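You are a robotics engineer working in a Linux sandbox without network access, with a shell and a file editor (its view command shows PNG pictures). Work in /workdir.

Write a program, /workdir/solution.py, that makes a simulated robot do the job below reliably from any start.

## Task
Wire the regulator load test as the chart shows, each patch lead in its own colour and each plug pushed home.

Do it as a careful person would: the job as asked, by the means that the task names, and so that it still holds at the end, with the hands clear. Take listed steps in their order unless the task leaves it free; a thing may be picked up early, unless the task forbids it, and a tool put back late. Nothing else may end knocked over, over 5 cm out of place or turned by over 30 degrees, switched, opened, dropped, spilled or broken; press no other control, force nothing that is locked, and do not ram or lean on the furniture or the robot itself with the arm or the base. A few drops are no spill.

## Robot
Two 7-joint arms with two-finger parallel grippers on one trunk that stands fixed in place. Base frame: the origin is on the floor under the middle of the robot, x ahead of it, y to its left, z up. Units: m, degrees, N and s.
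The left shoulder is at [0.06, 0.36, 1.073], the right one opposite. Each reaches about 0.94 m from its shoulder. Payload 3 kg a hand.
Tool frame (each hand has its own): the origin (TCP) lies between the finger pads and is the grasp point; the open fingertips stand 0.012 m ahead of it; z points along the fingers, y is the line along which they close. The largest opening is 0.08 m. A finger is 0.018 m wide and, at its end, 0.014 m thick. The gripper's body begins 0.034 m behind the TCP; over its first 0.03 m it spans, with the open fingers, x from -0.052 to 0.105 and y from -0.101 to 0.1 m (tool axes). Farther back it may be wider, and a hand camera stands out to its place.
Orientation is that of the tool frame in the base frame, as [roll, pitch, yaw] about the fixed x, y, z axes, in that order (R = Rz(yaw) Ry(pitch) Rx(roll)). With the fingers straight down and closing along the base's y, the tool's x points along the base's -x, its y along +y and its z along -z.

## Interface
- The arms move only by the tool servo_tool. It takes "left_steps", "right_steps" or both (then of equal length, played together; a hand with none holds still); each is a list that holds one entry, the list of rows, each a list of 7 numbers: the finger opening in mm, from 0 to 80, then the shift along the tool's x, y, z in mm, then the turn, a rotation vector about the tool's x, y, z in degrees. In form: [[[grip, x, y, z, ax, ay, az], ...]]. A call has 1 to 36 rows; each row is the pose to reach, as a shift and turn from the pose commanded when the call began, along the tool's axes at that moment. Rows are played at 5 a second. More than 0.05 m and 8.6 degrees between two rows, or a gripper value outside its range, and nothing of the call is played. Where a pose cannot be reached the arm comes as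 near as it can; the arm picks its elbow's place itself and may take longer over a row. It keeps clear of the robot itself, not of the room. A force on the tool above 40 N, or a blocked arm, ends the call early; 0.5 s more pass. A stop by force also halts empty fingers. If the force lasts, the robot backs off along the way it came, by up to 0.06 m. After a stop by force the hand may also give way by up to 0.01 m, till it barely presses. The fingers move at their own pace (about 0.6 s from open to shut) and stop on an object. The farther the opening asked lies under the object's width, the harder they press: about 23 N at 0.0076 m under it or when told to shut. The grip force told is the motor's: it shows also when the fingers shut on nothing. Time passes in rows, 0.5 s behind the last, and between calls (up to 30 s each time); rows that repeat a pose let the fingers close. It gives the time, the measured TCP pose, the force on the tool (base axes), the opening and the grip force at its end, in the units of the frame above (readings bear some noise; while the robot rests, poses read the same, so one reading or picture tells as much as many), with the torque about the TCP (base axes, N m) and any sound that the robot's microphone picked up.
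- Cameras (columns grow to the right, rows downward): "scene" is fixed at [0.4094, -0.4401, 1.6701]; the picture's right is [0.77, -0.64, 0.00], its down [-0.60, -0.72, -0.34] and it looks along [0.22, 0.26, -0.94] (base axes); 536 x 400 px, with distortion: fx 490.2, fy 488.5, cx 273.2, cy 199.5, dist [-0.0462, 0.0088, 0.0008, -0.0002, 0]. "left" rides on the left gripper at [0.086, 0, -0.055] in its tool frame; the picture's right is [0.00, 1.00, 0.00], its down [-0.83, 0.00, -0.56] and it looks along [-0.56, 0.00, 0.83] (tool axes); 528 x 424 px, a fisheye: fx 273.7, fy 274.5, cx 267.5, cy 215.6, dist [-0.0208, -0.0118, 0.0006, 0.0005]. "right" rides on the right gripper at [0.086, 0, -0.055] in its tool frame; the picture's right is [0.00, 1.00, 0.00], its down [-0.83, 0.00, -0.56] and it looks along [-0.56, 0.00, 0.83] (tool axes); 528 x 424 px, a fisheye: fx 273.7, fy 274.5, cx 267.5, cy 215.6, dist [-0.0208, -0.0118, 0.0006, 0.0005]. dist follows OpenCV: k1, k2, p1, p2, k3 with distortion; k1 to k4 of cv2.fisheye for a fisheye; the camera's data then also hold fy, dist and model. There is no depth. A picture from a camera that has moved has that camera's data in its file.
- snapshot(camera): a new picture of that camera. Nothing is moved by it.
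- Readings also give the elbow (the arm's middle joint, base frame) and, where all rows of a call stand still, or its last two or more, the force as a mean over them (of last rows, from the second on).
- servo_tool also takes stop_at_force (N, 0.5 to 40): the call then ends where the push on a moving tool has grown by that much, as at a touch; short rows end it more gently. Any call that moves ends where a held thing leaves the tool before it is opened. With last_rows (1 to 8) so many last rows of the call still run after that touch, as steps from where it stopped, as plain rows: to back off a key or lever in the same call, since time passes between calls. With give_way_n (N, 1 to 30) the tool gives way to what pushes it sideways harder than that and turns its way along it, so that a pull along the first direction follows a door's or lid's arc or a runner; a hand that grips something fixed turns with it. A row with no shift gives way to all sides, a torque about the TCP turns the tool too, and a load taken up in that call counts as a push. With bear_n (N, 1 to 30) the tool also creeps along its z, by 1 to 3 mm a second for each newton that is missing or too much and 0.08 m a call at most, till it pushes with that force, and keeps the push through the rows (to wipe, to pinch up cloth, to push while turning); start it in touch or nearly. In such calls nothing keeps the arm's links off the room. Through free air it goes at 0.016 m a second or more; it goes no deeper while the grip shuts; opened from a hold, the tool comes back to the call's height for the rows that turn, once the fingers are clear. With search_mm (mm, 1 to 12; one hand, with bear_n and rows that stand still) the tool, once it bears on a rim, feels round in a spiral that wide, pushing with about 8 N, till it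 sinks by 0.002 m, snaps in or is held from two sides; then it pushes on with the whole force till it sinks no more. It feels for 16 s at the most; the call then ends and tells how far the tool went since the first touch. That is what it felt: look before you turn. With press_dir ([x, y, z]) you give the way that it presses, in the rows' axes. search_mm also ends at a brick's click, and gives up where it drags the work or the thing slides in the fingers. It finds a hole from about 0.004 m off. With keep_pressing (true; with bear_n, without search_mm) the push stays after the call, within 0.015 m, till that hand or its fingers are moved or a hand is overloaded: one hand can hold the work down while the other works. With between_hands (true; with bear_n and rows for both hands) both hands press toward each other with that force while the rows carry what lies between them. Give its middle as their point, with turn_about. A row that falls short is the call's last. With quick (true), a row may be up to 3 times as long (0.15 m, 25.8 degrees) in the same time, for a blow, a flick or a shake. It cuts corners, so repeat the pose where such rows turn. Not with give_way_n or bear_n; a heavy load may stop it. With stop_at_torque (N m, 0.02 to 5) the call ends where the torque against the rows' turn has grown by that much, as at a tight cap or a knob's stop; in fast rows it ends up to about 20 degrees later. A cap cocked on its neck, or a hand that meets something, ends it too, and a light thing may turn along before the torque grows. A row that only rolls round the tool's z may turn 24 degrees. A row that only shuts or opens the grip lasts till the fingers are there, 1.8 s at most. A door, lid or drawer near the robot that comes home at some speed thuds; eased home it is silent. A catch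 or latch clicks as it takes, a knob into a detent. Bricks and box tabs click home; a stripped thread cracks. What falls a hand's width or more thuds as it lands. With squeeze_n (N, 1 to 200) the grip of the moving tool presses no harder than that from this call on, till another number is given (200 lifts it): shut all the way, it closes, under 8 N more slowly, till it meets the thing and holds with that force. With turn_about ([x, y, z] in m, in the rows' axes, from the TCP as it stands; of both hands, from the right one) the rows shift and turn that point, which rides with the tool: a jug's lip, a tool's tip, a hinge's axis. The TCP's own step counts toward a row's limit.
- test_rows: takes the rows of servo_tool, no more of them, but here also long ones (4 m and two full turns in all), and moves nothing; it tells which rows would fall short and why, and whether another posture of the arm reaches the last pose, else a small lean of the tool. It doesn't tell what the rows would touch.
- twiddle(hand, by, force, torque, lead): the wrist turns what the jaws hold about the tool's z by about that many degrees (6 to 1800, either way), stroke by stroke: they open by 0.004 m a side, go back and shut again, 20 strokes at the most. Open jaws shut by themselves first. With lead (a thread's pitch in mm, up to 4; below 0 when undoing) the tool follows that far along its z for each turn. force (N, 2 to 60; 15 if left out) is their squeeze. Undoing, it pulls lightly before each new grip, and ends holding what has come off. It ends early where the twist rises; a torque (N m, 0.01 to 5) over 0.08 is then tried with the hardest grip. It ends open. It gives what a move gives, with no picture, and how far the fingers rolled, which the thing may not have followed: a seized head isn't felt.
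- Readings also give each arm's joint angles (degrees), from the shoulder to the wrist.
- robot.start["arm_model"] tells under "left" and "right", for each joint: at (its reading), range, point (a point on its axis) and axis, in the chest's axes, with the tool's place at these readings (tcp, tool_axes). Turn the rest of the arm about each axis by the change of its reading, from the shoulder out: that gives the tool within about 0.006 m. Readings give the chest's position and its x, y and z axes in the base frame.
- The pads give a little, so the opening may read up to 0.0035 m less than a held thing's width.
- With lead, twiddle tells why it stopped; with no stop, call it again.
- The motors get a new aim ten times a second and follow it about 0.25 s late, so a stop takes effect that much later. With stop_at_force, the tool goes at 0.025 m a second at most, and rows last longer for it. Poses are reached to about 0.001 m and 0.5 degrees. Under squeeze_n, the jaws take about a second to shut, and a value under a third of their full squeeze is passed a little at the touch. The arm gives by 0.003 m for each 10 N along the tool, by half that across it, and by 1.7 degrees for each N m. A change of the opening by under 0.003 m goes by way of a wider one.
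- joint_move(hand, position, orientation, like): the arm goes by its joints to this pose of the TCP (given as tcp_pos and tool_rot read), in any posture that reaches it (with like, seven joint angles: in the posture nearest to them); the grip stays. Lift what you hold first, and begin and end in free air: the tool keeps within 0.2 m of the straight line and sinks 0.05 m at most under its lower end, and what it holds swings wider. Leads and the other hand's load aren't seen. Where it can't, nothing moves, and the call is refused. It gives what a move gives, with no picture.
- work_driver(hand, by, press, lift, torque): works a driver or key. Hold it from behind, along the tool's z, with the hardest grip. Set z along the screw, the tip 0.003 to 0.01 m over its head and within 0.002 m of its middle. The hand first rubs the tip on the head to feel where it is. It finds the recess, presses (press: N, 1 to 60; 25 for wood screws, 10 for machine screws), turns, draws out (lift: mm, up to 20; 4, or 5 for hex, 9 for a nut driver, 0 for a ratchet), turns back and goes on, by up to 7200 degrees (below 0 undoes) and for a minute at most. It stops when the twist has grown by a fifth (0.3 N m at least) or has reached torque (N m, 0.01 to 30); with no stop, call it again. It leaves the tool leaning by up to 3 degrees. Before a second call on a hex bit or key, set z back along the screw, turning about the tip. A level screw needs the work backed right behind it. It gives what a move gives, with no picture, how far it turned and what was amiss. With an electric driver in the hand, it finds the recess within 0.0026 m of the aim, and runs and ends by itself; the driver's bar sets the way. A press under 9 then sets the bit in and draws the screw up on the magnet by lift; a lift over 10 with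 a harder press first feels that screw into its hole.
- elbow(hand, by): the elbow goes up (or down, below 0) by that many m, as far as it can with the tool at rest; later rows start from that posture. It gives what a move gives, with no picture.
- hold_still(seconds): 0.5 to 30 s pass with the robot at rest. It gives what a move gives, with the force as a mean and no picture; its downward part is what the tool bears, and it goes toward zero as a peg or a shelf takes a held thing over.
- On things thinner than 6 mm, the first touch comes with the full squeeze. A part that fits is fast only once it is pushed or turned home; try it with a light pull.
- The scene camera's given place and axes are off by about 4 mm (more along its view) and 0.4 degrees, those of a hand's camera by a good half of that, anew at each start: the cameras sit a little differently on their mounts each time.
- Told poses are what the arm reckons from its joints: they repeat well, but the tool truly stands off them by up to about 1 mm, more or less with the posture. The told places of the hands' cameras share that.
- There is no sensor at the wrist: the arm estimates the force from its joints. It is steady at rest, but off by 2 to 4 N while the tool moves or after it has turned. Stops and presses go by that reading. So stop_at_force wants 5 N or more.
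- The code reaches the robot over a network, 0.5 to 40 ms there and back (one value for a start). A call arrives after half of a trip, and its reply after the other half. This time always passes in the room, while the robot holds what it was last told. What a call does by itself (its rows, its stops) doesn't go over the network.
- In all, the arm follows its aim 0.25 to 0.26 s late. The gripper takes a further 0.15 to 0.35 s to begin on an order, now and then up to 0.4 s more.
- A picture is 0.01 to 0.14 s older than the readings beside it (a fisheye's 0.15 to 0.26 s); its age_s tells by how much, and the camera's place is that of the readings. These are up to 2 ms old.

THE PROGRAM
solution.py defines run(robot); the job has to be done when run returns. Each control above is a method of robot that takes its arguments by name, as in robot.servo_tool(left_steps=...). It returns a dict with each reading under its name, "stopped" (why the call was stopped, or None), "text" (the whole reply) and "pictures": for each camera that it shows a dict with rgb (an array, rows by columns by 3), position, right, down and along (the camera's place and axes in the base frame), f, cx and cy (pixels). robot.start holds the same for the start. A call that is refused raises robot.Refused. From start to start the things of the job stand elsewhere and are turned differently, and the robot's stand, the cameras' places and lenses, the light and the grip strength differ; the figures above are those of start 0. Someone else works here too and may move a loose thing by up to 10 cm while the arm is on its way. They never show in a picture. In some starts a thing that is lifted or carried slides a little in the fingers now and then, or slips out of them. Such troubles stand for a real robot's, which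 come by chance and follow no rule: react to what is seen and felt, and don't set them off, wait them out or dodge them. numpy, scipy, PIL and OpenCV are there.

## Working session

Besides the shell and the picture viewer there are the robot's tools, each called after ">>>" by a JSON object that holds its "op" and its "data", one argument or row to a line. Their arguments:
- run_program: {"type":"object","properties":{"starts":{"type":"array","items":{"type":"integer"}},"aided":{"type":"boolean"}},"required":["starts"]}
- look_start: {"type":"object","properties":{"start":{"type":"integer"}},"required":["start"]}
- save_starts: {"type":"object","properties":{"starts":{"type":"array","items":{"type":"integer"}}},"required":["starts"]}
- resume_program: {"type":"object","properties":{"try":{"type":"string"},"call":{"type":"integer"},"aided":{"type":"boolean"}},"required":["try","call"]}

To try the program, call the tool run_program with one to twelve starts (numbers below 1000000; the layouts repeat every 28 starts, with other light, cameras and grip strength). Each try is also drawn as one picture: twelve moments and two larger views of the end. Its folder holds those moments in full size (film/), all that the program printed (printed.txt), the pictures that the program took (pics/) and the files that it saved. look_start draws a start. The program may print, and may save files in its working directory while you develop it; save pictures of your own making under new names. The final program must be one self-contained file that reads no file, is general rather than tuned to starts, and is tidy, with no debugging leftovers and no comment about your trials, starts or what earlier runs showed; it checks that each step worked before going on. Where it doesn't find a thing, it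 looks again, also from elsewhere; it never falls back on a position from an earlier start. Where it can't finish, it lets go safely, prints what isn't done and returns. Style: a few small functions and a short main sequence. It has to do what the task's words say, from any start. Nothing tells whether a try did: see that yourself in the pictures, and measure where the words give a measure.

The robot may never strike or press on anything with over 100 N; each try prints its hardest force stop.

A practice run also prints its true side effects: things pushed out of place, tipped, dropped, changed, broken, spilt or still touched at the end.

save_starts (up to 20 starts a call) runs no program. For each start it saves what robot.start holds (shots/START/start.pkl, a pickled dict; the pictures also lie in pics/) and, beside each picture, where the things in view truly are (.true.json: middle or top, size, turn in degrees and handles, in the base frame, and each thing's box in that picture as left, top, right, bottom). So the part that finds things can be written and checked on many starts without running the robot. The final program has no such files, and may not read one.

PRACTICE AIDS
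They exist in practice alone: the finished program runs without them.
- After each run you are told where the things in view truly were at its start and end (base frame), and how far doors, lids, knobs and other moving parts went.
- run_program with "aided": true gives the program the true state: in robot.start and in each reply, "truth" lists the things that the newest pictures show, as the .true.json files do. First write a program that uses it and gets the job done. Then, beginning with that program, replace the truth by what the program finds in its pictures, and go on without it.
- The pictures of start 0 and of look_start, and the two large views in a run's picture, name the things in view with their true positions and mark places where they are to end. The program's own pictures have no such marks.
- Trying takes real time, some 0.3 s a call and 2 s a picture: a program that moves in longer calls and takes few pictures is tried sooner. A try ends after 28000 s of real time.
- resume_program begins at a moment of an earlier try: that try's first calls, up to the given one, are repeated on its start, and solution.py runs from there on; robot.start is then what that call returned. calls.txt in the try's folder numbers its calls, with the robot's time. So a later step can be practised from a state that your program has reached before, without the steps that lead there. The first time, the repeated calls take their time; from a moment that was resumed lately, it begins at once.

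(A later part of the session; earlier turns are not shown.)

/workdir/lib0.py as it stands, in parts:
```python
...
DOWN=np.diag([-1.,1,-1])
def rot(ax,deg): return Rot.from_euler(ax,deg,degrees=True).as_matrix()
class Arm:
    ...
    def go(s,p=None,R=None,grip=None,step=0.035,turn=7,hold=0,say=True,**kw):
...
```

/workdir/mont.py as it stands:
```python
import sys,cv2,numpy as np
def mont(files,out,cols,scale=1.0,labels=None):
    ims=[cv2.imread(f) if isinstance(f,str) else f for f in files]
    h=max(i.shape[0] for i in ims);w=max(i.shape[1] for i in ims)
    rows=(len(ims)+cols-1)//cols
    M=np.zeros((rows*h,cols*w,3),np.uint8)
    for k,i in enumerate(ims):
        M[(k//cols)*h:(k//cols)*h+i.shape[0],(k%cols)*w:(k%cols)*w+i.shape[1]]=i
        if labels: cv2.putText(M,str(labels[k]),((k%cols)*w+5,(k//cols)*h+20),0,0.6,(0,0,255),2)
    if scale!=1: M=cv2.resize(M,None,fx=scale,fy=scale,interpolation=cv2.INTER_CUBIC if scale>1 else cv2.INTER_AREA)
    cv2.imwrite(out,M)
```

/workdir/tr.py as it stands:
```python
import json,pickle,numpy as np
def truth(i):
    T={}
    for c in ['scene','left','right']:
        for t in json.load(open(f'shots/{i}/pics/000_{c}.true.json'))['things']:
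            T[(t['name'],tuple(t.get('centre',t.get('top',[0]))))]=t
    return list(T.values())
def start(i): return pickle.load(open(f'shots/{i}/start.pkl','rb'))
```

View /workdir/v/a.png

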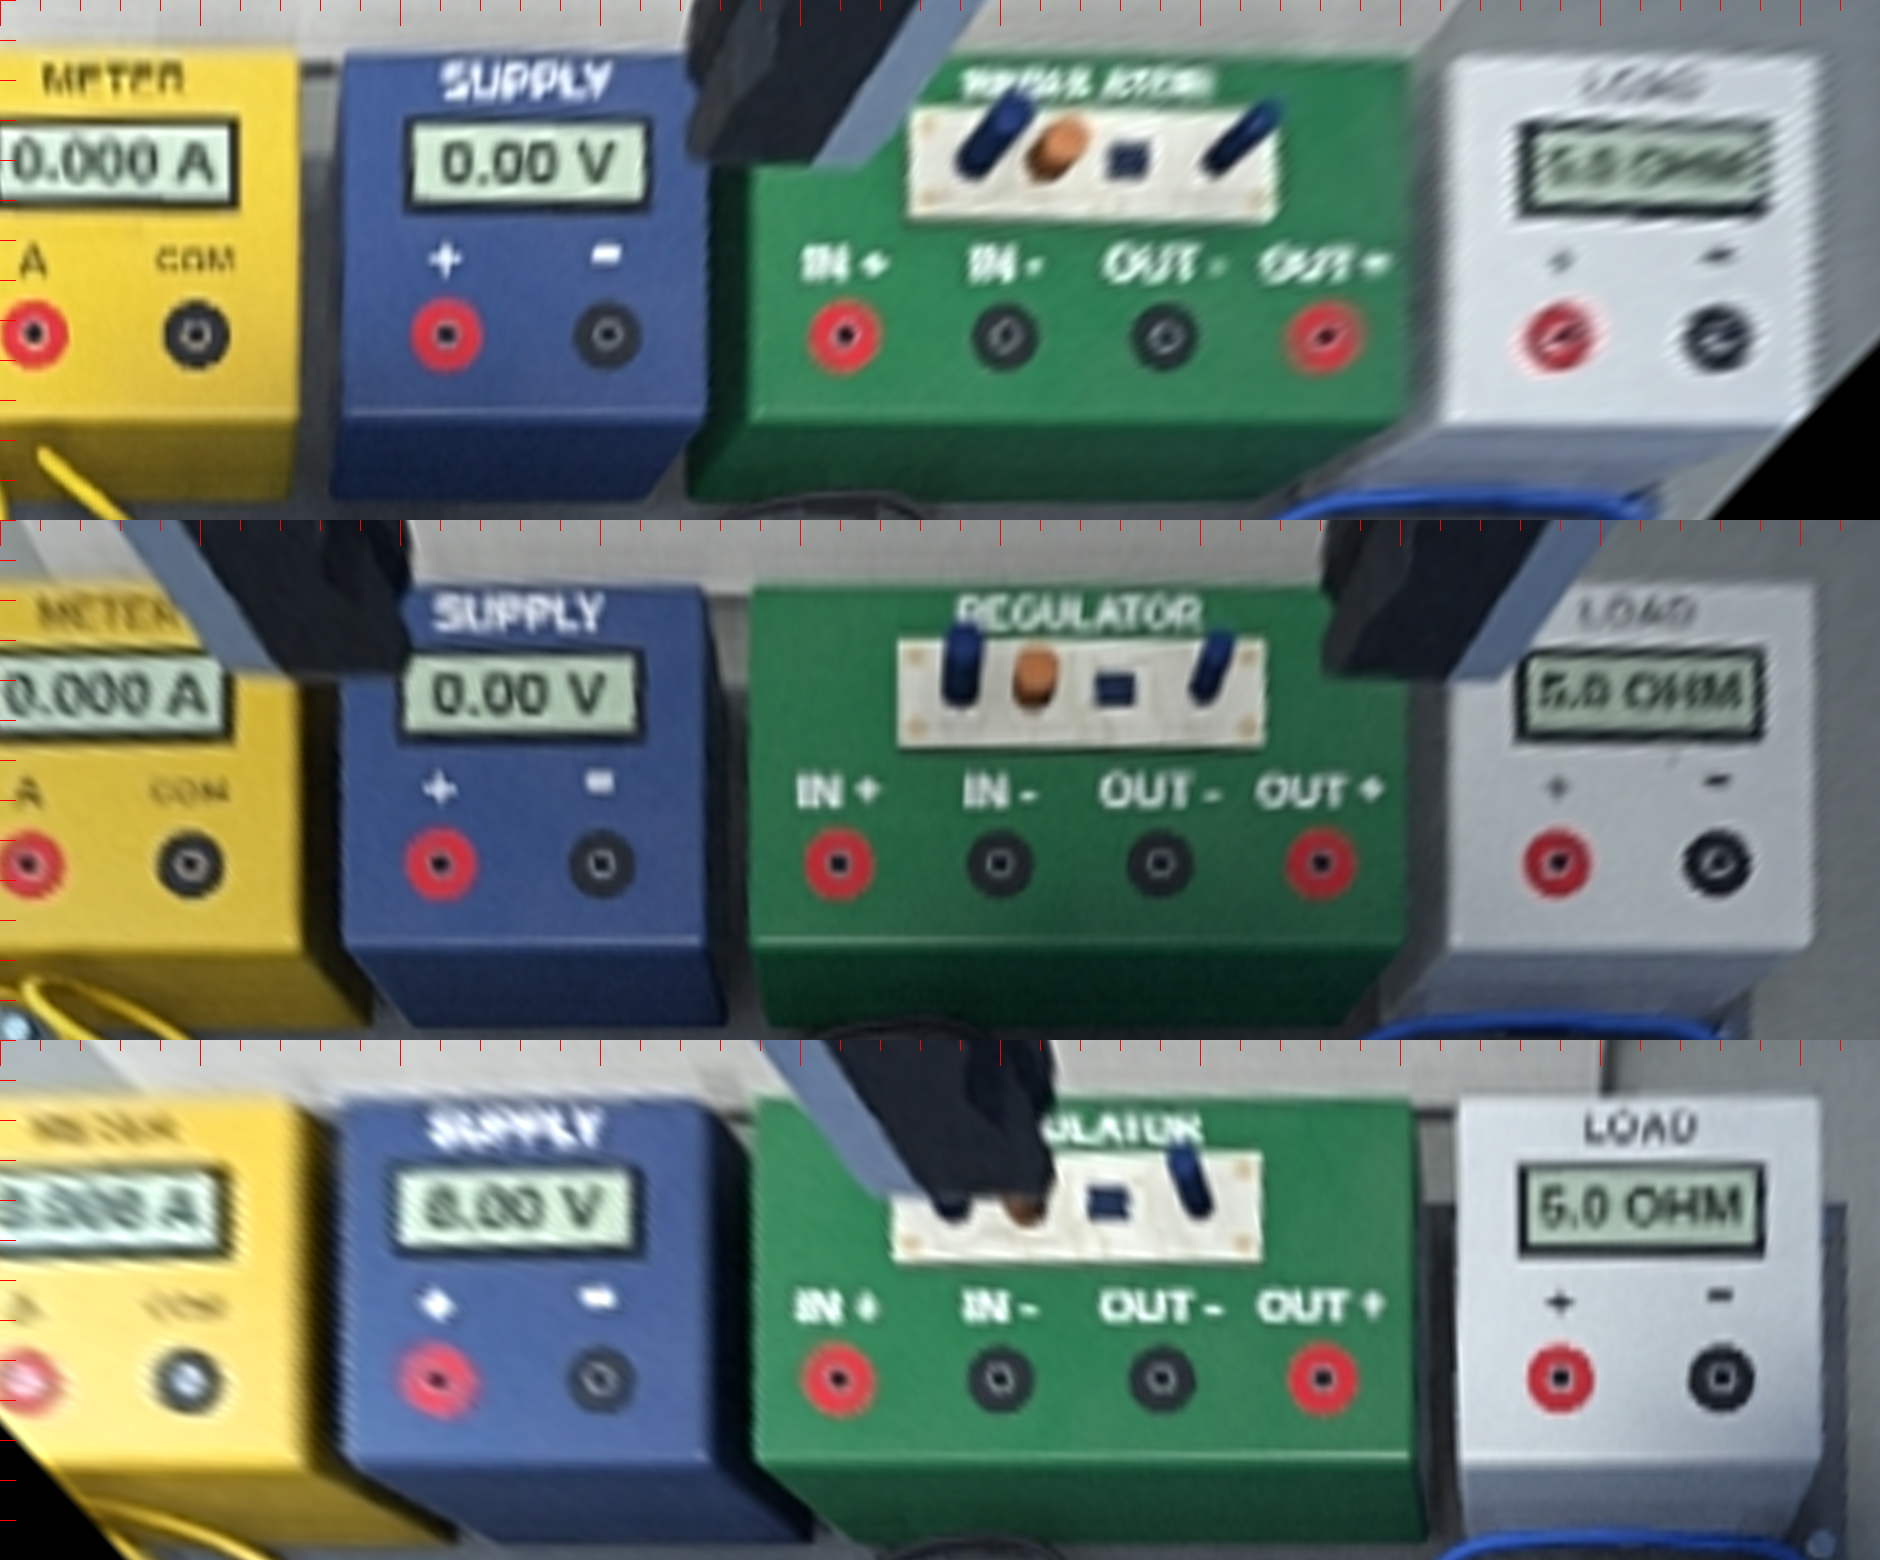

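View /workdir/v/b.png

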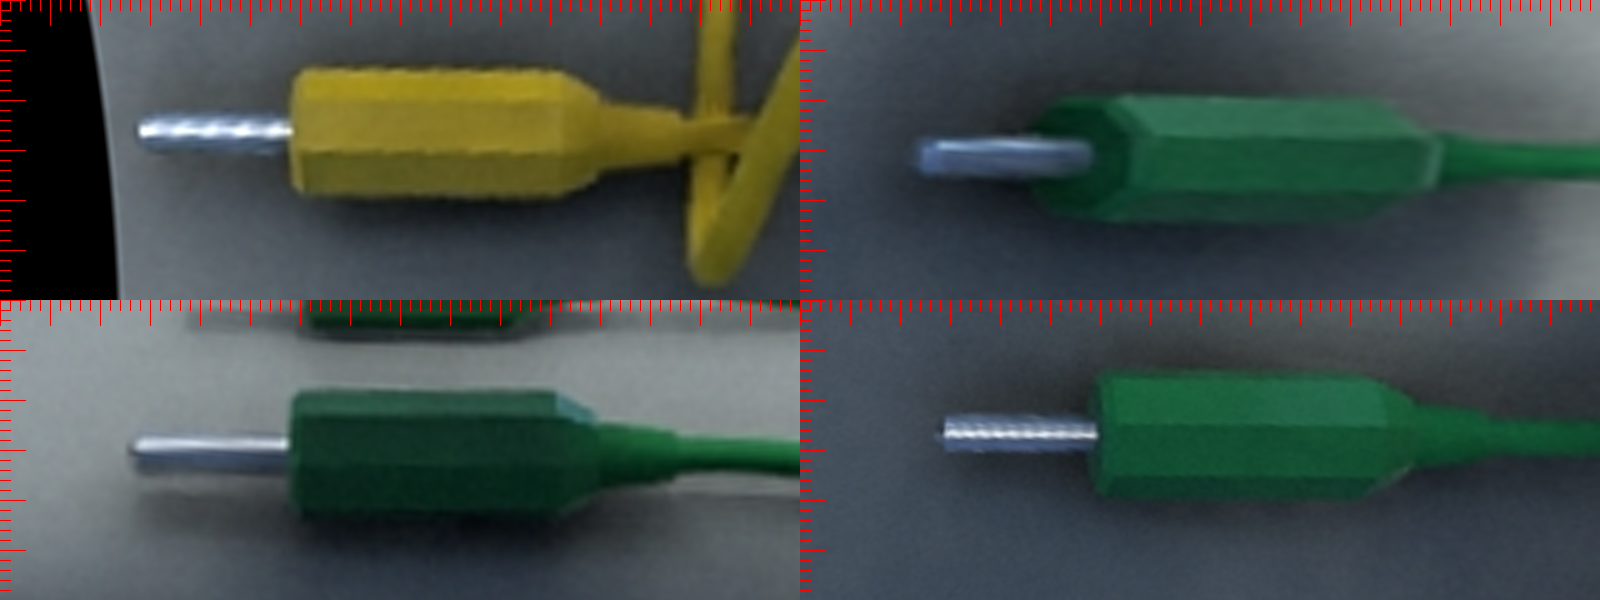

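```bash
cd /workdir; cat > kin.py <<'E'
import numpy as np
from scipy.spatial.transform import Rotation as Rot
from scipy.optimize import least_squares
from tr import start
from lib0 import DOWN,rot
class Kin:
    def __init__(s,m,chest):
        s.at=np.array(m['at']);s.rng=np.array(m['range']);s.pt=np.array(m['point'])+chest;s.ax=np.array(m['axis']);s.ax/=np.linalg.norm(s.ax,axis=1)[:,None]
        s.tcp=np.array(m['tcp'])+chest;s.R0=np.array(m['tool_axes']).T
    def fk(s,q):
        Rs=Rot.from_rotvec(s.ax*np.radians(q-s.at)[:,None]).as_matrix()
        R=np.eye(3);t=np.zeros(3);pts=[];axs=[]
        for i in range(7):
            pts.append(R@s.pt[i]+t);axs.append(R@s.ax[i])
            t=t+R@(s.pt[i]-Rs[i]@s.pt[i]);R=R@Rs[i]
        return R@s.tcp+t,R@s.R0,np.array(pts),np.array(axs)
    def ik(s,p,R,q0,q3=None,margin=2):
        def f(q):
            a,B,_,_=s.fk(q); r=np.r_[(a-p)*1000,Rot.from_matrix(B@R.T).as_rotvec(degrees=True)*3]
            return np.r_[r,(q[2]-q3)] if q3 is not None else np.r_[r,(q-q0)*0.003]
        lo,hi=s.rng[:,0]+margin,s.rng[:,1]-margin
        r=least_squares(f,np.clip(q0,lo+.1,hi-.1),bounds=(lo,hi)); return r.x,np.linalg.norm(r.fun[:6])
S=start(0); KR=Kin(S['arm_model']['right'],np.array(S['chest position']));KL=Kin(S['arm_model']['left'],np.array(S['chest position']))
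E
python3 -c "
from kin import *
np.set_printoptions(precision=3,suppress=True)
print(KR.fk(np.array([28.7, 37.1, -29.2, 126.2, -27.2, -22.4, 40.0]))[:3])
for al in [35,45]:
  for p in [(0.68,-0.36),(0.68,-0.52),(0.68,-0.1),(0.79,-0.36),(0.79,0.03)]:
    for q3 in [0,-30,-50,30]:
        q,e=KR.ik(np.r_[p,0.805],rot('y',-al)@DOWN,np.array([-q3,37,q3,120,q3,-10,-q3]),q3)
        P=KR.fk(q)[2]
        if e<0.5: print(al,p,q.round(),'elbow',P[3],'wrist',P[5])
print('pick')
for p in [(0.5,-0.36),(0.62,-0.36),(0.66,-0.36),(0.62,-0.2),(0.62,-0.1),(0.62,0.0),(0.55,0.05)]:
    q,e=KR.ik(np.r_[p,0.765],rot('y',45)@DOWN,np.array([0,37,0,100,0,80,0])); print(p,q.round(),round(e,1))
"

```

```text
(array([ 0.7 , -0.3 ,  0.85]), array([[-0.767,  0.   ,  0.642],
       [-0.001,  1.   , -0.001],
       [-0.642, -0.002, -0.767]]), array([[ 0.06 , -0.36 ,  1.073],
       [ 0.06 , -0.36 ,  1.073],
       [ 0.227, -0.268,  1.325],
       [ 0.297, -0.276,  1.282],
       [ 0.515, -0.356,  0.965],
       [ 0.515, -0.356,  0.965],
       [ 0.635, -0.3  ,  0.926]]))
35 (0.68, -0.36) [ -0.  37.  -0. 129.  -0. -21.  -0.] elbow [ 0.316 -0.36   1.276] wrist [ 0.489 -0.36   0.924]
35 (0.68, -0.36) [ 20.  42. -30. 124. -45. -25.  51.] elbow [ 0.321 -0.307  1.261] wrist [ 0.516 -0.429  0.943]
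35 (0.68, -0.36) [-20.  42.  30. 124.  45. -25. -51.] elbow [ 0.321 -0.413  1.261] wrist [ 0.516 -0.291  0.943]
35 (0.68, -0.52) [-25.  41.   0. 118. -52. -18.  29.] elbow [ 0.303 -0.473  1.259] wrist [ 0.499 -0.563  0.931]
35 (0.68, -0.52) [ -1.  47. -29. 110. -72. -31.  64.] elbow [ 0.339 -0.405  1.236] wrist [ 0.53  -0.599  0.953]
35 (0.68, -0.52) [-41.  42.  30. 123.  24. -16. -48.] elbow [ 0.288 -0.502  1.259] wrist [ 0.513 -0.454  0.941]
35 (0.68, -0.1) [ 35.  51.  -0.  88. 120. -22. -93.] elbow [ 0.304 -0.192  1.21 ] wrist [ 0.565 -0.012  0.977]
35 (0.68, -0.1) [ 51.  45. -30. 117. -12.  -8.  47.] elbow [ 0.264 -0.171  1.244] wrist [ 0.512 -0.164  0.94 ]
35 (0.79, -0.36) [ -0.  47.   0. 105.   0.  -7.  -0.] elbow [ 0.348 -0.36   1.226] wrist [ 0.599 -0.36   0.924]
35 (0.79, -0.36) [ -13.   61.   30.   70.  121.  -26. -137.] elbow [ 0.373 -0.39   1.162] wrist [ 0.724 -0.3    1.012]
35 (0.79, 0.03) [ 28.  62.  -0.  70. -45.  23.  66.] elbow [ 0.341 -0.211  1.148] wrist [ 0.642 -0.05   0.954]
35 (0.79, 0.03) [ 51.  67. -30.  72.  12.  17.  34.] elbow [ 0.294 -0.139  1.13 ] wrist [ 0.611 -0.019  0.933]
35 (0.79, 0.03) [ 63.  78. -50.  69.  51.  25.  14.] elbow [ 0.262 -0.103  1.087] wrist [0.601 0.009 0.926]
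35 (0.79, 0.03) [ 10.  67.  30.  67. -78.  36.  75.] elbow [ 0.368 -0.266  1.13 ] wrist [ 0.653 -0.055  0.962]
45 (0.68, -0.52) [-46.  47.  30. 126.  -1. -29. -31.] elbow [ 0.286 -0.533  1.234] wrist [ 0.48  -0.475  0.898]
45 (0.68, -0.1) [ 36.  49.   0. 109.  58. -29. -27.] elbow [ 0.297 -0.19   1.219] wrist [ 0.478 -0.06   0.896]
45 (0.68, -0.1) [ 57.  51. -30. 118.  20. -20.  23.] elbow [ 0.251 -0.137  1.216] wrist [ 0.477 -0.135  0.894]
45 (0.68, -0.1) [ 67.  58. -50. 117. -25. -21.  75.] elbow [ 0.233 -0.112  1.196] wrist [ 0.517 -0.185  0.935]
45 (0.79, -0.36) [ -0.  50.  -0. 107.   0. -22.  -0.] elbow [ 0.356 -0.36   1.211] wrist [ 0.581 -0.36   0.889]
45 (0.79, -0.36) [ 18.  56. -30. 101. -42. -26.  56.] elbow [ 0.359 -0.307  1.192] wrist [ 0.609 -0.433  0.917]
45 (0.79, -0.36) [-18.  56.  30. 101.  42. -26. -56.] elbow [ 0.359 -0.413  1.192] wrist [ 0.609 -0.287  0.917]
45 (0.79, 0.03) [ 27.  62.  -0.  70. -72.  20.  91.] elbow [ 0.342 -0.214  1.148] wrist [ 0.645 -0.058  0.953]
45 (0.79, 0.03) [ 49.  66. -30.  76. -22.   7.  66.] elbow [ 0.3   -0.148  1.135] wrist [ 0.618 -0.05   0.926]
45 (0.79, 0.03) [ 65.  80. -50.  72.  50.  12.  17.] elbow [ 0.251 -0.095  1.075] wrist [0.584 0.004 0.892]
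pick
(0.5, -0.36) [ -0.  39.  -0. 111.  -0.  75.  -0.] 0.0
(0.62, -0.36) [-0. 57. -0. 77. -0. 91. -0.] 0.0
(0.66, -0.36) [ -0.  66.  -0.  59.   0. 100.  -0.] 0.0
(0.62, -0.2) [ 9. 60.  5. 70.  5. 94. 12.] 0.0
(0.62, -0.1) [15. 68.  8. 57.  8. 98. 19.] 0.0
(0.62, 0.0) [ 21.  85.  21.  27.   0. 107.  30.] 8.3
(0.55, 0.05) [26. 69. 13. 56. 12. 94. 31.] 0.0
```

```bash
cd /workdir; cat >> lib0.py <<'E'
def truth(robot,cam,col,arm=None):
    r=robot.snapshot(camera=cam)
    out=[t for t in r['truth'] if t['name']==col+' patch plug']
    for t in out:
        s=''
        if arm is not None: s=(arm.R.T@(np.array(t['centre'])-arm.p)*1000).round(1)
        print('   ',{k:v for k,v in t.items() if k not in('box','size','name')},s)
    return out
E
cat lib0.py > solution.py; cat >> solution.py <<'E'
def run(robot):
    L,R=Arm(robot,'left'),Arm(robot,'right')
    L.go([0.5,0.1,0.95]); L.go([0.5,0.0,0.83],rot('z',-90)@rot('y',-45)@DOWN)
    th=48
    c=np.array([0.497,-0.157,0.756]); Z=rot('z',4); u=Z[:,0]
    G=Z@rot('y',th)@DOWN
    p=c+u*0.008+[0,0,0.009]
    R.go(p+[0,0,0.06],G,grip=26); R.go(p+[0,0,0.008]); truth(robot,'right','green',R)
    r=R.go(p-[0,0,0.006],stop_at_force=6,step=0.001); print(r['text'][:300]); truth(robot,'left','green',R)
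    R.go(R.p+[0,0,0.0007]); R.go(grip=0,hold=3); truth(robot,'left','green',R); truth(robot,'right','green',R)
    R.go(R.cp+[0,0,0.08]); truth(robot,'left','green',R)
    I=rot('y',th-90)@DOWN
    R.go([0.62,-0.22,0.87],I); T=truth(robot,'left','green',R); truth(robot,'right','green',R)
    t=max(T,key=lambda t:t['centre'][2]); off=np.array(t['centre'])-R.p-[0,0,0.027]
    print('off',off)
    S=np.array([0.715,-0.391,0.788])
    R.go(S-off+[0,0,0.04]); truth(robot,'right','green',R)
    L.go([0.68,-0.22,0.87]); 
    R.go(S-off+[0,0,0.003]); truth(robot,'right','green',R); truth(robot,'left','green',R)
    r=R.go(S-off-[0,0,0.02],stop_at_force=6,step=0.002); print(r['text'][:200]); truth(robot,'right','green',R); truth(robot,'left','green',R)
    r=R.go(bear_n=20,search_mm=4,press_dir=list(I.T@[0,0,-1]),hold=4); print(r['text']); truth(robot,'right','green',R); truth(robot,'left','green',R)
    R.go(grip=22,hold=3); R.go(R.cp-I[:,2]*0.05); truth(robot,'right','green',R); truth(robot,'left','green',R)
    R.go([0.6,-0.3,0.95],DOWN); truth(robot,'right','green',R)
E
cat > sh.py <<'E'
import sys,glob,os
from mont import *
d=sorted(glob.glob('runs/'+sys.argv[1]+'*'))[-1]
fs=sorted(glob.glob(d+'/pics/*.png'))
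a,b=int(sys.argv[2]),int(sys.argv[3]); cols=int(sys.argv[4]) if len(sys.argv)>4 else 4; sc=float(sys.argv[5]) if len(sys.argv)>5 else 0.85
fs=[f for f in fs if a<=int(os.path.basename(f).split('_')[0])<=b]
ims=[cv2.imread(f) if 'scene' in f else cv2.imread(f)[::-1,::-1].copy() for f in fs]
mont(ims,'v/a.png',cols,sc,[os.path.basename(f)[:-4] for f in fs]); print(d,len(fs))
E
```

```text
(no output)
```

>>> {"op": "run_program", "data": {
  "starts": [0],
  "aided": true
}}

```text
start 0: the program ran to its end; ended at 40 s after 34 calls; force stops 0; side effects: none; picture: runs/005_start0/film.png
truly, at the start (base frame, m): yellow patch lead middle [0.675, -0.072, 0.767]; yellow patch plug middle [0.636, -0.048, 0.756], turned -93.0 degrees; yellow patch plug middle [0.634, -0.092, 0.756], turned -92.0 degrees; green patch lead middle [0.593, -0.174, 0.753]; green patch plug middle [0.497, -0.157, 0.756], turned -86.0 degrees; green patch plug middle [0.5, -0.201, 0.756], turned -86.0 degrees; black patch lead middle [0.655, -0.264, 0.757]; black patch plug middle [0.571, -0.237, 0.756], turned -65.0 degrees; black patch plug middle [0.589, -0.277, 0.756], turned -65.0 degrees; red patch lead middle [0.584, -0.413, 0.753]; red patch plug middle [0.512, -0.347, 0.756], turned -119.0 degrees; red patch plug middle [0.491, -0.386, 0.756], turned -119.0 degrees; blue patch lead middle [0.668, -0.459, 0.759]; blue patch plug middle [0.595, -0.471, 0.756], turned -60.0 degrees; blue patch plug middle [0.617, -0.509, 0.756], turned -60.0 degrees; logic analyser middle [0.59, 0.13, 0.758], turned 7.0 degrees
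truly, at the end (base frame, m): yellow patch lead middle [0.675, -0.072, 0.767]; yellow patch plug middle [0.636, -0.048, 0.756], turned -93.0 degrees; yellow patch plug middle [0.634, -0.092, 0.756], turned -92.0 degrees; green patch lead middle [0.715, -0.416, 0.805]; green patch plug middle [0.714, -0.391, 0.799], turned -87.0 degrees; green patch plug middle [0.601, -0.379, 0.759], turned -93.0 degrees; black patch lead middle [0.652, -0.274, 0.757]; black patch plug middle [0.591, -0.293, 0.756], turned -22.0 degrees; black patch plug middle [0.596, -0.312, 0.756], turned -31.0 degrees; red patch lead middle [0.584, -0.413, 0.753]; red patch plug middle [0.512, -0.347, 0.756], turned -119.0 degrees; red patch plug middle [0.491, -0.386, 0.756], turned -119.0 degrees; blue patch lead middle [0.668, -0.459, 0.759]; blue patch plug middle [0.595, -0.471, 0.756], turned -60.0 degrees; blue patch plug middle [0.617, -0.509, 0.756], turned -60.0 degrees; wiring chart middle [0.921, -0.253, 0.883], turned -90.0 degrees
02, 0.25, -0.02]
left_finger_gap: 0.0801
left_grasp_force: 0.1
left_joint angles: [29.9, 62.0, 15.7, 62.5, 40.4, 35.3, -85.0]
left_elbow: [0.323, 0.1831, 1.151]
right_tcp_pos: [0.7035, -0.3915, 0.8061]
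right_tool_rot: [-179.8, 43.0, -178.6]
right_contact_force: [1.7, 2.8, 1.2]
right_mean force: [-0.91, 3.75, 8.99]
right_ft_torque: [-0.17, 0.18, -0.25]
right_finger_gap: 0.0112
right_grasp_force: 22.9
right_joint angles: [14.2, 45.7, -25.4, 122.0, -30.7, -33.8, 34.8]
right_elbow: [0.3382, -0.3259, 1.2401]
right joints allow a turn about the tool's z of: [170.0, -240.0]
the right tool went since the first touch: [-0.0012, 0.0005, -0.0062]
chest position: [0.0001, 0.0, 1.0731]
chest axes: [[1.0, 0.0, -0.0001], [0.0, 1.0, 0.0], [0.0001, 0.0, 1.0]]
heard: snap
stopped in row 5 (right hand): it sank and bears again, or is held from two sides; the commanded pose is now the measured one
    {'centre': [0.714, -0.391, 0.799], 'yaw': -87.0, 'tilt': 1, 'foot_top_z': [0.772, 0.826]} [-2.8  0.3 12.4]
    {'centre': [0.593, -0.38, 0.759], 'yaw': -19.0, 'tilt': 75, 'foot_top_z': [0.746, 0.771]} [112.7  14.1 -40.7]
    {'centre': [0.714, -0.391, 0.799], 'yaw': -87.0, 'tilt': 1, 'foot_top_z': [0.772, 0.826]} [-2.8  0.3 12.4]
    {'centre': [0.593, -0.38, 0.759], 'yaw': -19.0, 'tilt': 75, 'foot_top_z': [0.746, 0.771]} [112.7  14.1 -40.7]
right t 37.4 p [ 0.7035 -0.3914  0.8061] err [0.  0.1 0. ] [0. 0. 0.] F [-0.2  2.   1. ] gap 0.022 0.1 q [14.6, 45.9, -25.8, 121.9, -31.1, -33.9, 35.4] None
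right t 38.3 p [ 0.6705 -0.3916  0.8431] err [ 0.5 -0.1 -0.2] [ 0.  -0.1 -0. ] F [1.4 3.  0.8] gap 0.022 0.1 q [11.3, 35.7, -21.2, 132.2, -26.0, -33.0, 25.3] None
    {'centre': [0.714, -0.391, 0.799], 'yaw': -87.0, 'tilt': 1, 'foot_top_z': [0.772, 0.826]} [-1.6 -0.2 61.9]
    {'centre': [0.601, -0.379, 0.759], 'yaw': -93.0, 'tilt': 75, 'foot_top_z': [0.744, 0.774]} [108.   14.3  14.1]
    {'centre': [0.714, -0.391, 0.799], 'yaw': -87.0, 'tilt': 1, 'foot_top_z': [0.772, 0.826]} [-1.6 -0.2 61.9]
    {'centre': [0.601, -0.379, 0.759], 'yaw': -93.0, 'tilt': 75, 'foot_top_z': [0.744, 0.774]} [108.   14.3  14.1]
right t 40.4 p [ 0.6002 -0.2998  0.9501] err [0.2 0.2 0.1] [0.1 0.2 0.1] F [0.6 3.6 0.5] gap 0.022 0.0 q [-27.8, 10.3, 34.5, 126.9, -8.0, 45.1, 11.8] None
    {'centre': [0.714, -0.391, 0.799], 'yaw': -87.0, 'tilt': 1, 'foot_top_z': [0.772, 0.826]} [-114.2  -91.7  150.5]
    {'centre': [0.601, -0.379, 0.759], 'yaw': -93.0, 'tilt': 75, 'foot_top_z': [0.744, 0.774]} [ -1.3 -79.5 191. ]
```

```bash
cd /workdir; grep -E "^(right t|left t|    \{)" runs/005*/printed.txt | cut -c1-230 | sed "s/'centre': //; s/'foot_top_z'.*}//" | head -42; python3 sh.py 005 1 99 4 0.88
```

```text
left t 1.5 p [0.4995 0.0999 0.9498] err [-0.5 -0.1 -0.2] [-0.2  0.  -0.1] F [ 1.8 -0.9 -0.9] gap 0.0801 0.1 q [32.3, 3.5, -1.7, 133.9, 0.4, 42.5, 30.2] None
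left t 5.2 p [ 4.998e-01 -4.000e-04  8.302e-01] err [-0.2 -0.4  0.2] [-0.2 -0.2  0.1] F [ 2.7 -0.2  0. ] gap 0.0801 0.0 q [-1.3, 31.0, 37.8, 127.3, 81.1, 20.4, -137.8] None
right t 7.7 p [ 0.5049 -0.1567  0.8248] err [-0.1 -0.3 -0.2] [-0.1 -0.1  0.2] F [ 0.   0.4 -0.5] gap 0.0262 0.0 q [10.0, 39.7, 11.1, 100.6, 5.7, 86.6, 14.7] None
right t 8.6 p [ 0.5048 -0.156   0.7726] err [-0.2  0.4 -0.4] [-0.   0.1  0.2] F [ 0.4 -0.3 -1.5] gap 0.0262 0.1 q [10.6, 45.9, 10.5, 98.6, 5.1, 82.5, 14.2] None
    {[0.497, -0.157, 0.756], 'yaw': -86.0, 'tilt': 90,  [-7.1 -0.4 16.9]
    {[0.5, -0.201, 0.756], 'yaw': -86.0, 'tilt': 90,  [ -7.  -44.5  17.1]
right t 11.6 p [ 0.5045 -0.1562  0.7646] err [-0.5  0.2  5.6] [-0.   0.   0.2] F [-0.4 -0.3  0.6] gap 0.0262 0.0 q [10.6, 46.8, 10.4, 98.4, 5.0, 81.7, 14.1] stopped in row 12 (right hand): the force on the tool changed by as much 
    {[0.497, -0.157, 0.756], 'yaw': -86.0, 'tilt': 90,  [-1.3 -0.2 11.4]
    {[0.5, -0.201, 0.756], 'yaw': -86.0, 'tilt': 90,  [ -1.2 -44.4  11.5]
right t 12.3 p [ 0.5045 -0.1563  0.7657] err [ 0.  -0.1  0.4] [0. 0. 0.] F [-0.3 -0.8  0.1] gap 0.0262 0.0 q [10.6, 46.6, 10.4, 98.5, 5.0, 81.8, 14.1] None
right t 14.0 p [ 0.5045 -0.1563  0.7656] err [ 0.  -0.1  0.3] [0. 0. 0.] F [-0.1 -0.4  0.2] gap 0.0112 23.1 q [10.6, 46.6, 10.4, 98.5, 5.0, 81.8, 14.1] None
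    {[0.497, -0.157, 0.756], 'yaw': -87.0, 'tilt': 91,  [-2.1 -0.1 12. ]
    {[0.5, -0.201, 0.756], 'yaw': -86.0, 'tilt': 90,  [ -1.9 -44.3  12.2]
    {[0.497, -0.157, 0.756], 'yaw': -87.0, 'tilt': 91,  [-2.1 -0.1 12. ]
    {[0.5, -0.201, 0.756], 'yaw': -86.0, 'tilt': 90,  [ -1.9 -44.3  12.2]
right t 15.1 p [ 0.5044 -0.1565  0.845 ] err [-0.1 -0.3 -0.3] [ 0.  -0.  -0.1] F [ 1.4  0.4 -0.3] gap 0.0112 22.8 q [9.8, 37.4, 11.3, 101.0, 6.1, 88.4, 14.8] None
    {[0.497, -0.157, 0.836], 'yaw': -87.0, 'tilt': 91,  [-1.7  0.  11.5]
    {[0.5, -0.206, 0.756], 'yaw': -84.0, 'tilt': 90,  [-60.8 -49.1  65.4]
right t 18.4 p [ 0.6195 -0.2206  0.8704] err [-0.5 -0.6  0.4] [0.1 0.2 0.1] F [-0.4  0.9  1.6] gap 0.0112 22.9 q [64.3, 37.6, -54.0, 140.3, -25.7, -27.7, 54.9] None
    {[0.629, -0.22, 0.862], 'yaw': -90.0, 'tilt': 2,  [-1.5  0.6 12.6]
    {[0.543, -0.223, 0.759], 'yaw': -26.0, 'tilt': 75,  [131.3  -2.5  32.1]
    {[0.629, -0.22, 0.862], 'yaw': -90.0, 'tilt': 2,  [-1.5  0.6 12.6]
    {[0.543, -0.223, 0.759], 'yaw': -26.0, 'tilt': 75,  [131.3  -2.5  32.1]
right t 20.2 p [ 0.7045 -0.392   0.8635] err [-1.  -0.4  0.1] [0.1 0.2 0.1] F [-1.3 -0.1  2.7] gap 0.0112 23.3 q [21.4, 39.4, -36.3, 121.9, -48.6, -29.5, 54.0] None
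    {[0.714, -0.392, 0.856], 'yaw': -89.0, 'tilt': 2,  [-2.1 -0.  11.9]
    {[0.574, -0.344, 0.759], 'yaw': 5.0, 'tilt': 74,  [166.9  48.   -9. ]
left t 22.6 p [ 0.6807 -0.2192  0.8714] err [0.7 0.8 1.4] [-0.  -0.1  0.1] F [ 2.7 -0.8 -1.9] gap 0.0801 0.1 q [30.0, 62.1, 15.6, 62.4, 40.2, 35.6, -84.8] None
right t 23.6 p [ 0.7046 -0.3927  0.8264] err [-0.9 -1.1  0. ] [ 0.   0.2 -0.1] F [-2.1 -1.9  1.8] gap 0.0112 23.0 q [20.4, 44.8, -34.0, 121.1, -40.7, -32.4, 48.4] None
    {[0.714, -0.393, 0.818], 'yaw': -90.0, 'tilt': 2,  [-1.4 -0.3 12.5]
    {[0.593, -0.38, 0.759], 'yaw': -19.0, 'tilt': 75,  [128.1  12.5 -24.2]
    {[0.714, -0.392, 0.818], 'yaw': -90.0, 'tilt': 2,  [-1.4  0.7 12.5]
    {[0.593, -0.38, 0.759], 'yaw': -19.0, 'tilt': 75,  [128.1  12.5 -24.2]
right t 26.0 p [ 0.7049 -0.3916  0.8126] err [-0.6  0.   9.2] [0.  0.2 0. ] F [0.5 1.5 1.2] gap 0.0112 23.0 q [18.3, 45.8, -30.8, 121.1, -36.4, -32.4, 43.7] stopped in row 10 (right hand): the force on the tool changed by as much 
    {[0.715, -0.391, 0.805], 'yaw': -90.0, 'tilt': 2,  [-2.5  0.6 12.4]
    {[0.593, -0.38, 0.759], 'yaw': -19.0, 'tilt': 75,  [119.1  11.6 -34.6]
    {[0.715, -0.391, 0.805], 'yaw': -90.0, 'tilt': 2,  [-2.5  0.6 12.4]
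    {[0.593, -0.38, 0.759], 'yaw': -19.0, 'tilt': 75,  [119.1  11.6 -34.6]
right t 35.6 p [ 0.7035 -0.3915  0.8061] err [-1.4  0.1 -6.5] [-0.1 -1.2  1.3] F [1.7 2.8 1.2] gap 0.0112 22.9 q [14.2, 45.7, -25.4, 122.0, -30.7, -33.8, 34.8] stopped in row 5 (right hand): it sank and bears again, or is held fro
    {[0.714, -0.391, 0.799], 'yaw': -87.0, 'tilt': 1,  [-2.8  0.3 12.4]
    {[0.593, -0.38, 0.759], 'yaw': -19.0, 'tilt': 75,  [112.7  14.1 -40.7]
    {[0.714, -0.391, 0.799], 'yaw': -87.0, 'tilt': 1,  [-2.8  0.3 12.4]
    {[0.593, -0.38, 0.759], 'yaw': -19.0, 'tilt': 75,  [112.7  14.1 -40.7]
runs/005_start0 17
```

View /workdir/v/a.png

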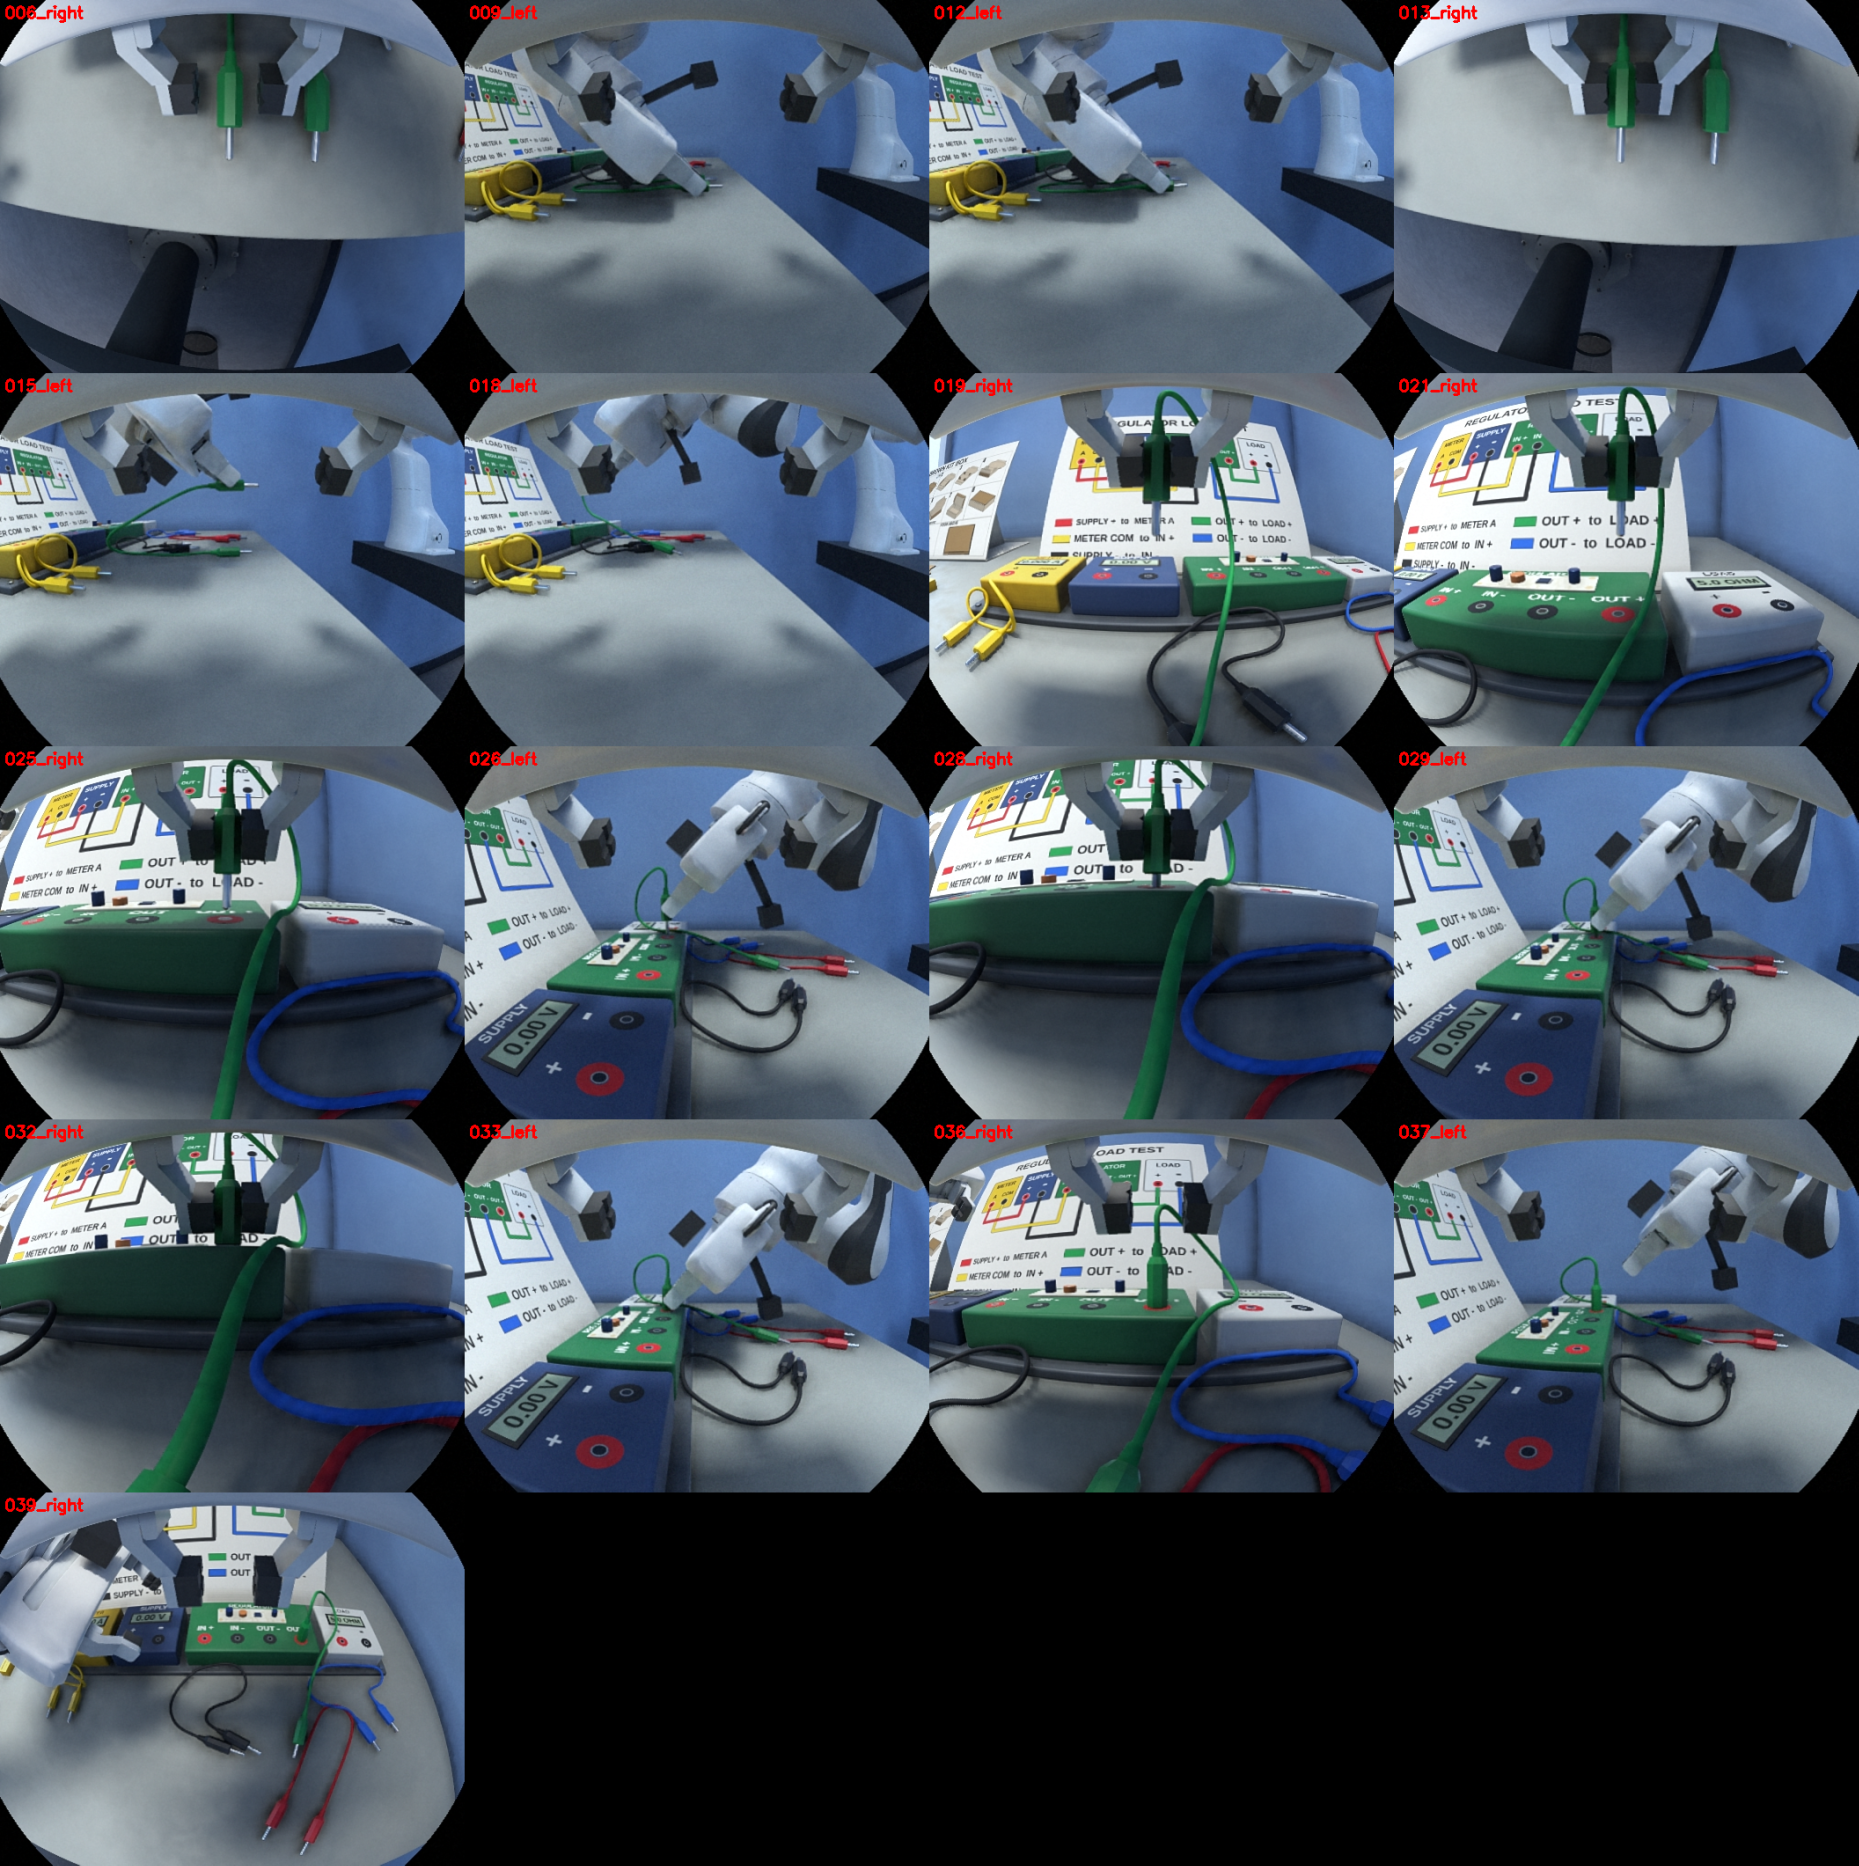

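```bash
cd /workdir; sed -n 17,24p runs/005*/calls.txt; cat lib0.py > solution.py; cat >> solution.py <<'E'
def run(robot):
    L,R=Arm(robot,'left'),Arm(robot,'right')
    I=rot('y',-42)@DOWN; R.cp=np.array([0.7055,-0.3916,0.8264]); R.cR=I; R.grip=0
    H=np.array([0.7049,-0.3914,0.826])
    r=robot.test_rows(right_steps=[[[0,0,0,-100,0,0,0],[0,0,600,-100,0,0,0]]]); print({k:v for k,v in r.items() if k!='truth'})
    r=robot.test_rows(right_steps=[[[0,0,0,-100,0,0,0],[0,0,100,-100,0,0,0]]]); print({k:v for k,v in r.items() if k!='truth'})
    for d in [(0,0),(1,0),(-1,0),(0,1),(0,-1),(1.7,0),(-1.7,0),(0,1.7),(0,-1.7),(2.5,0),(-2.5,0),(0,2.5),(0,-2.5)]:
        p=H+np.r_[d,0]/1000
        R.go(p,I,hold=2,say=False); a=R.p.copy(); F0=R.F
        r=R.go(p-[0,0,0.010],stop_at_force=5,step=0.001,say=False)
        print(d,((a-H)*1000).round(1),((R.p-H)*1000).round(1),F0,R.F,bool(r['stopped']))
        R.go(R.p+[0,0,0.01],say=False)
    truth(robot,'left','green',R)
    for d in [(3.5,0),(-3.5,0)]:
        p=H+np.r_[d,0]/1000
        R.go(p,I,hold=2,say=False)
        r=R.go(p-[0,0,0.010],stop_at_force=5,step=0.001)
        r=R.go(bear_n=6,search_mm=5,press_dir=list(I.T@[0,0,-1]),hold=1); print([l for l in r['text'].split('\n') if 'heard' in l or 'went' in l],r.get('heard'))
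        truth(robot,'left','green',R)
        R.go(R.p+[0,0,0.02],stop_at_force=30,step=0.002)
        truth(robot,'left','green',R)
E
```

```text
17 20.2 s servo_tool
18 20.2 s snapshot
19 22.6 s servo_tool
20 23.6 s servo_tool
21 23.6 s snapshot
22 23.6 s snapshot
23 26.0 s servo_tool
24 26.0 s snapshot
```

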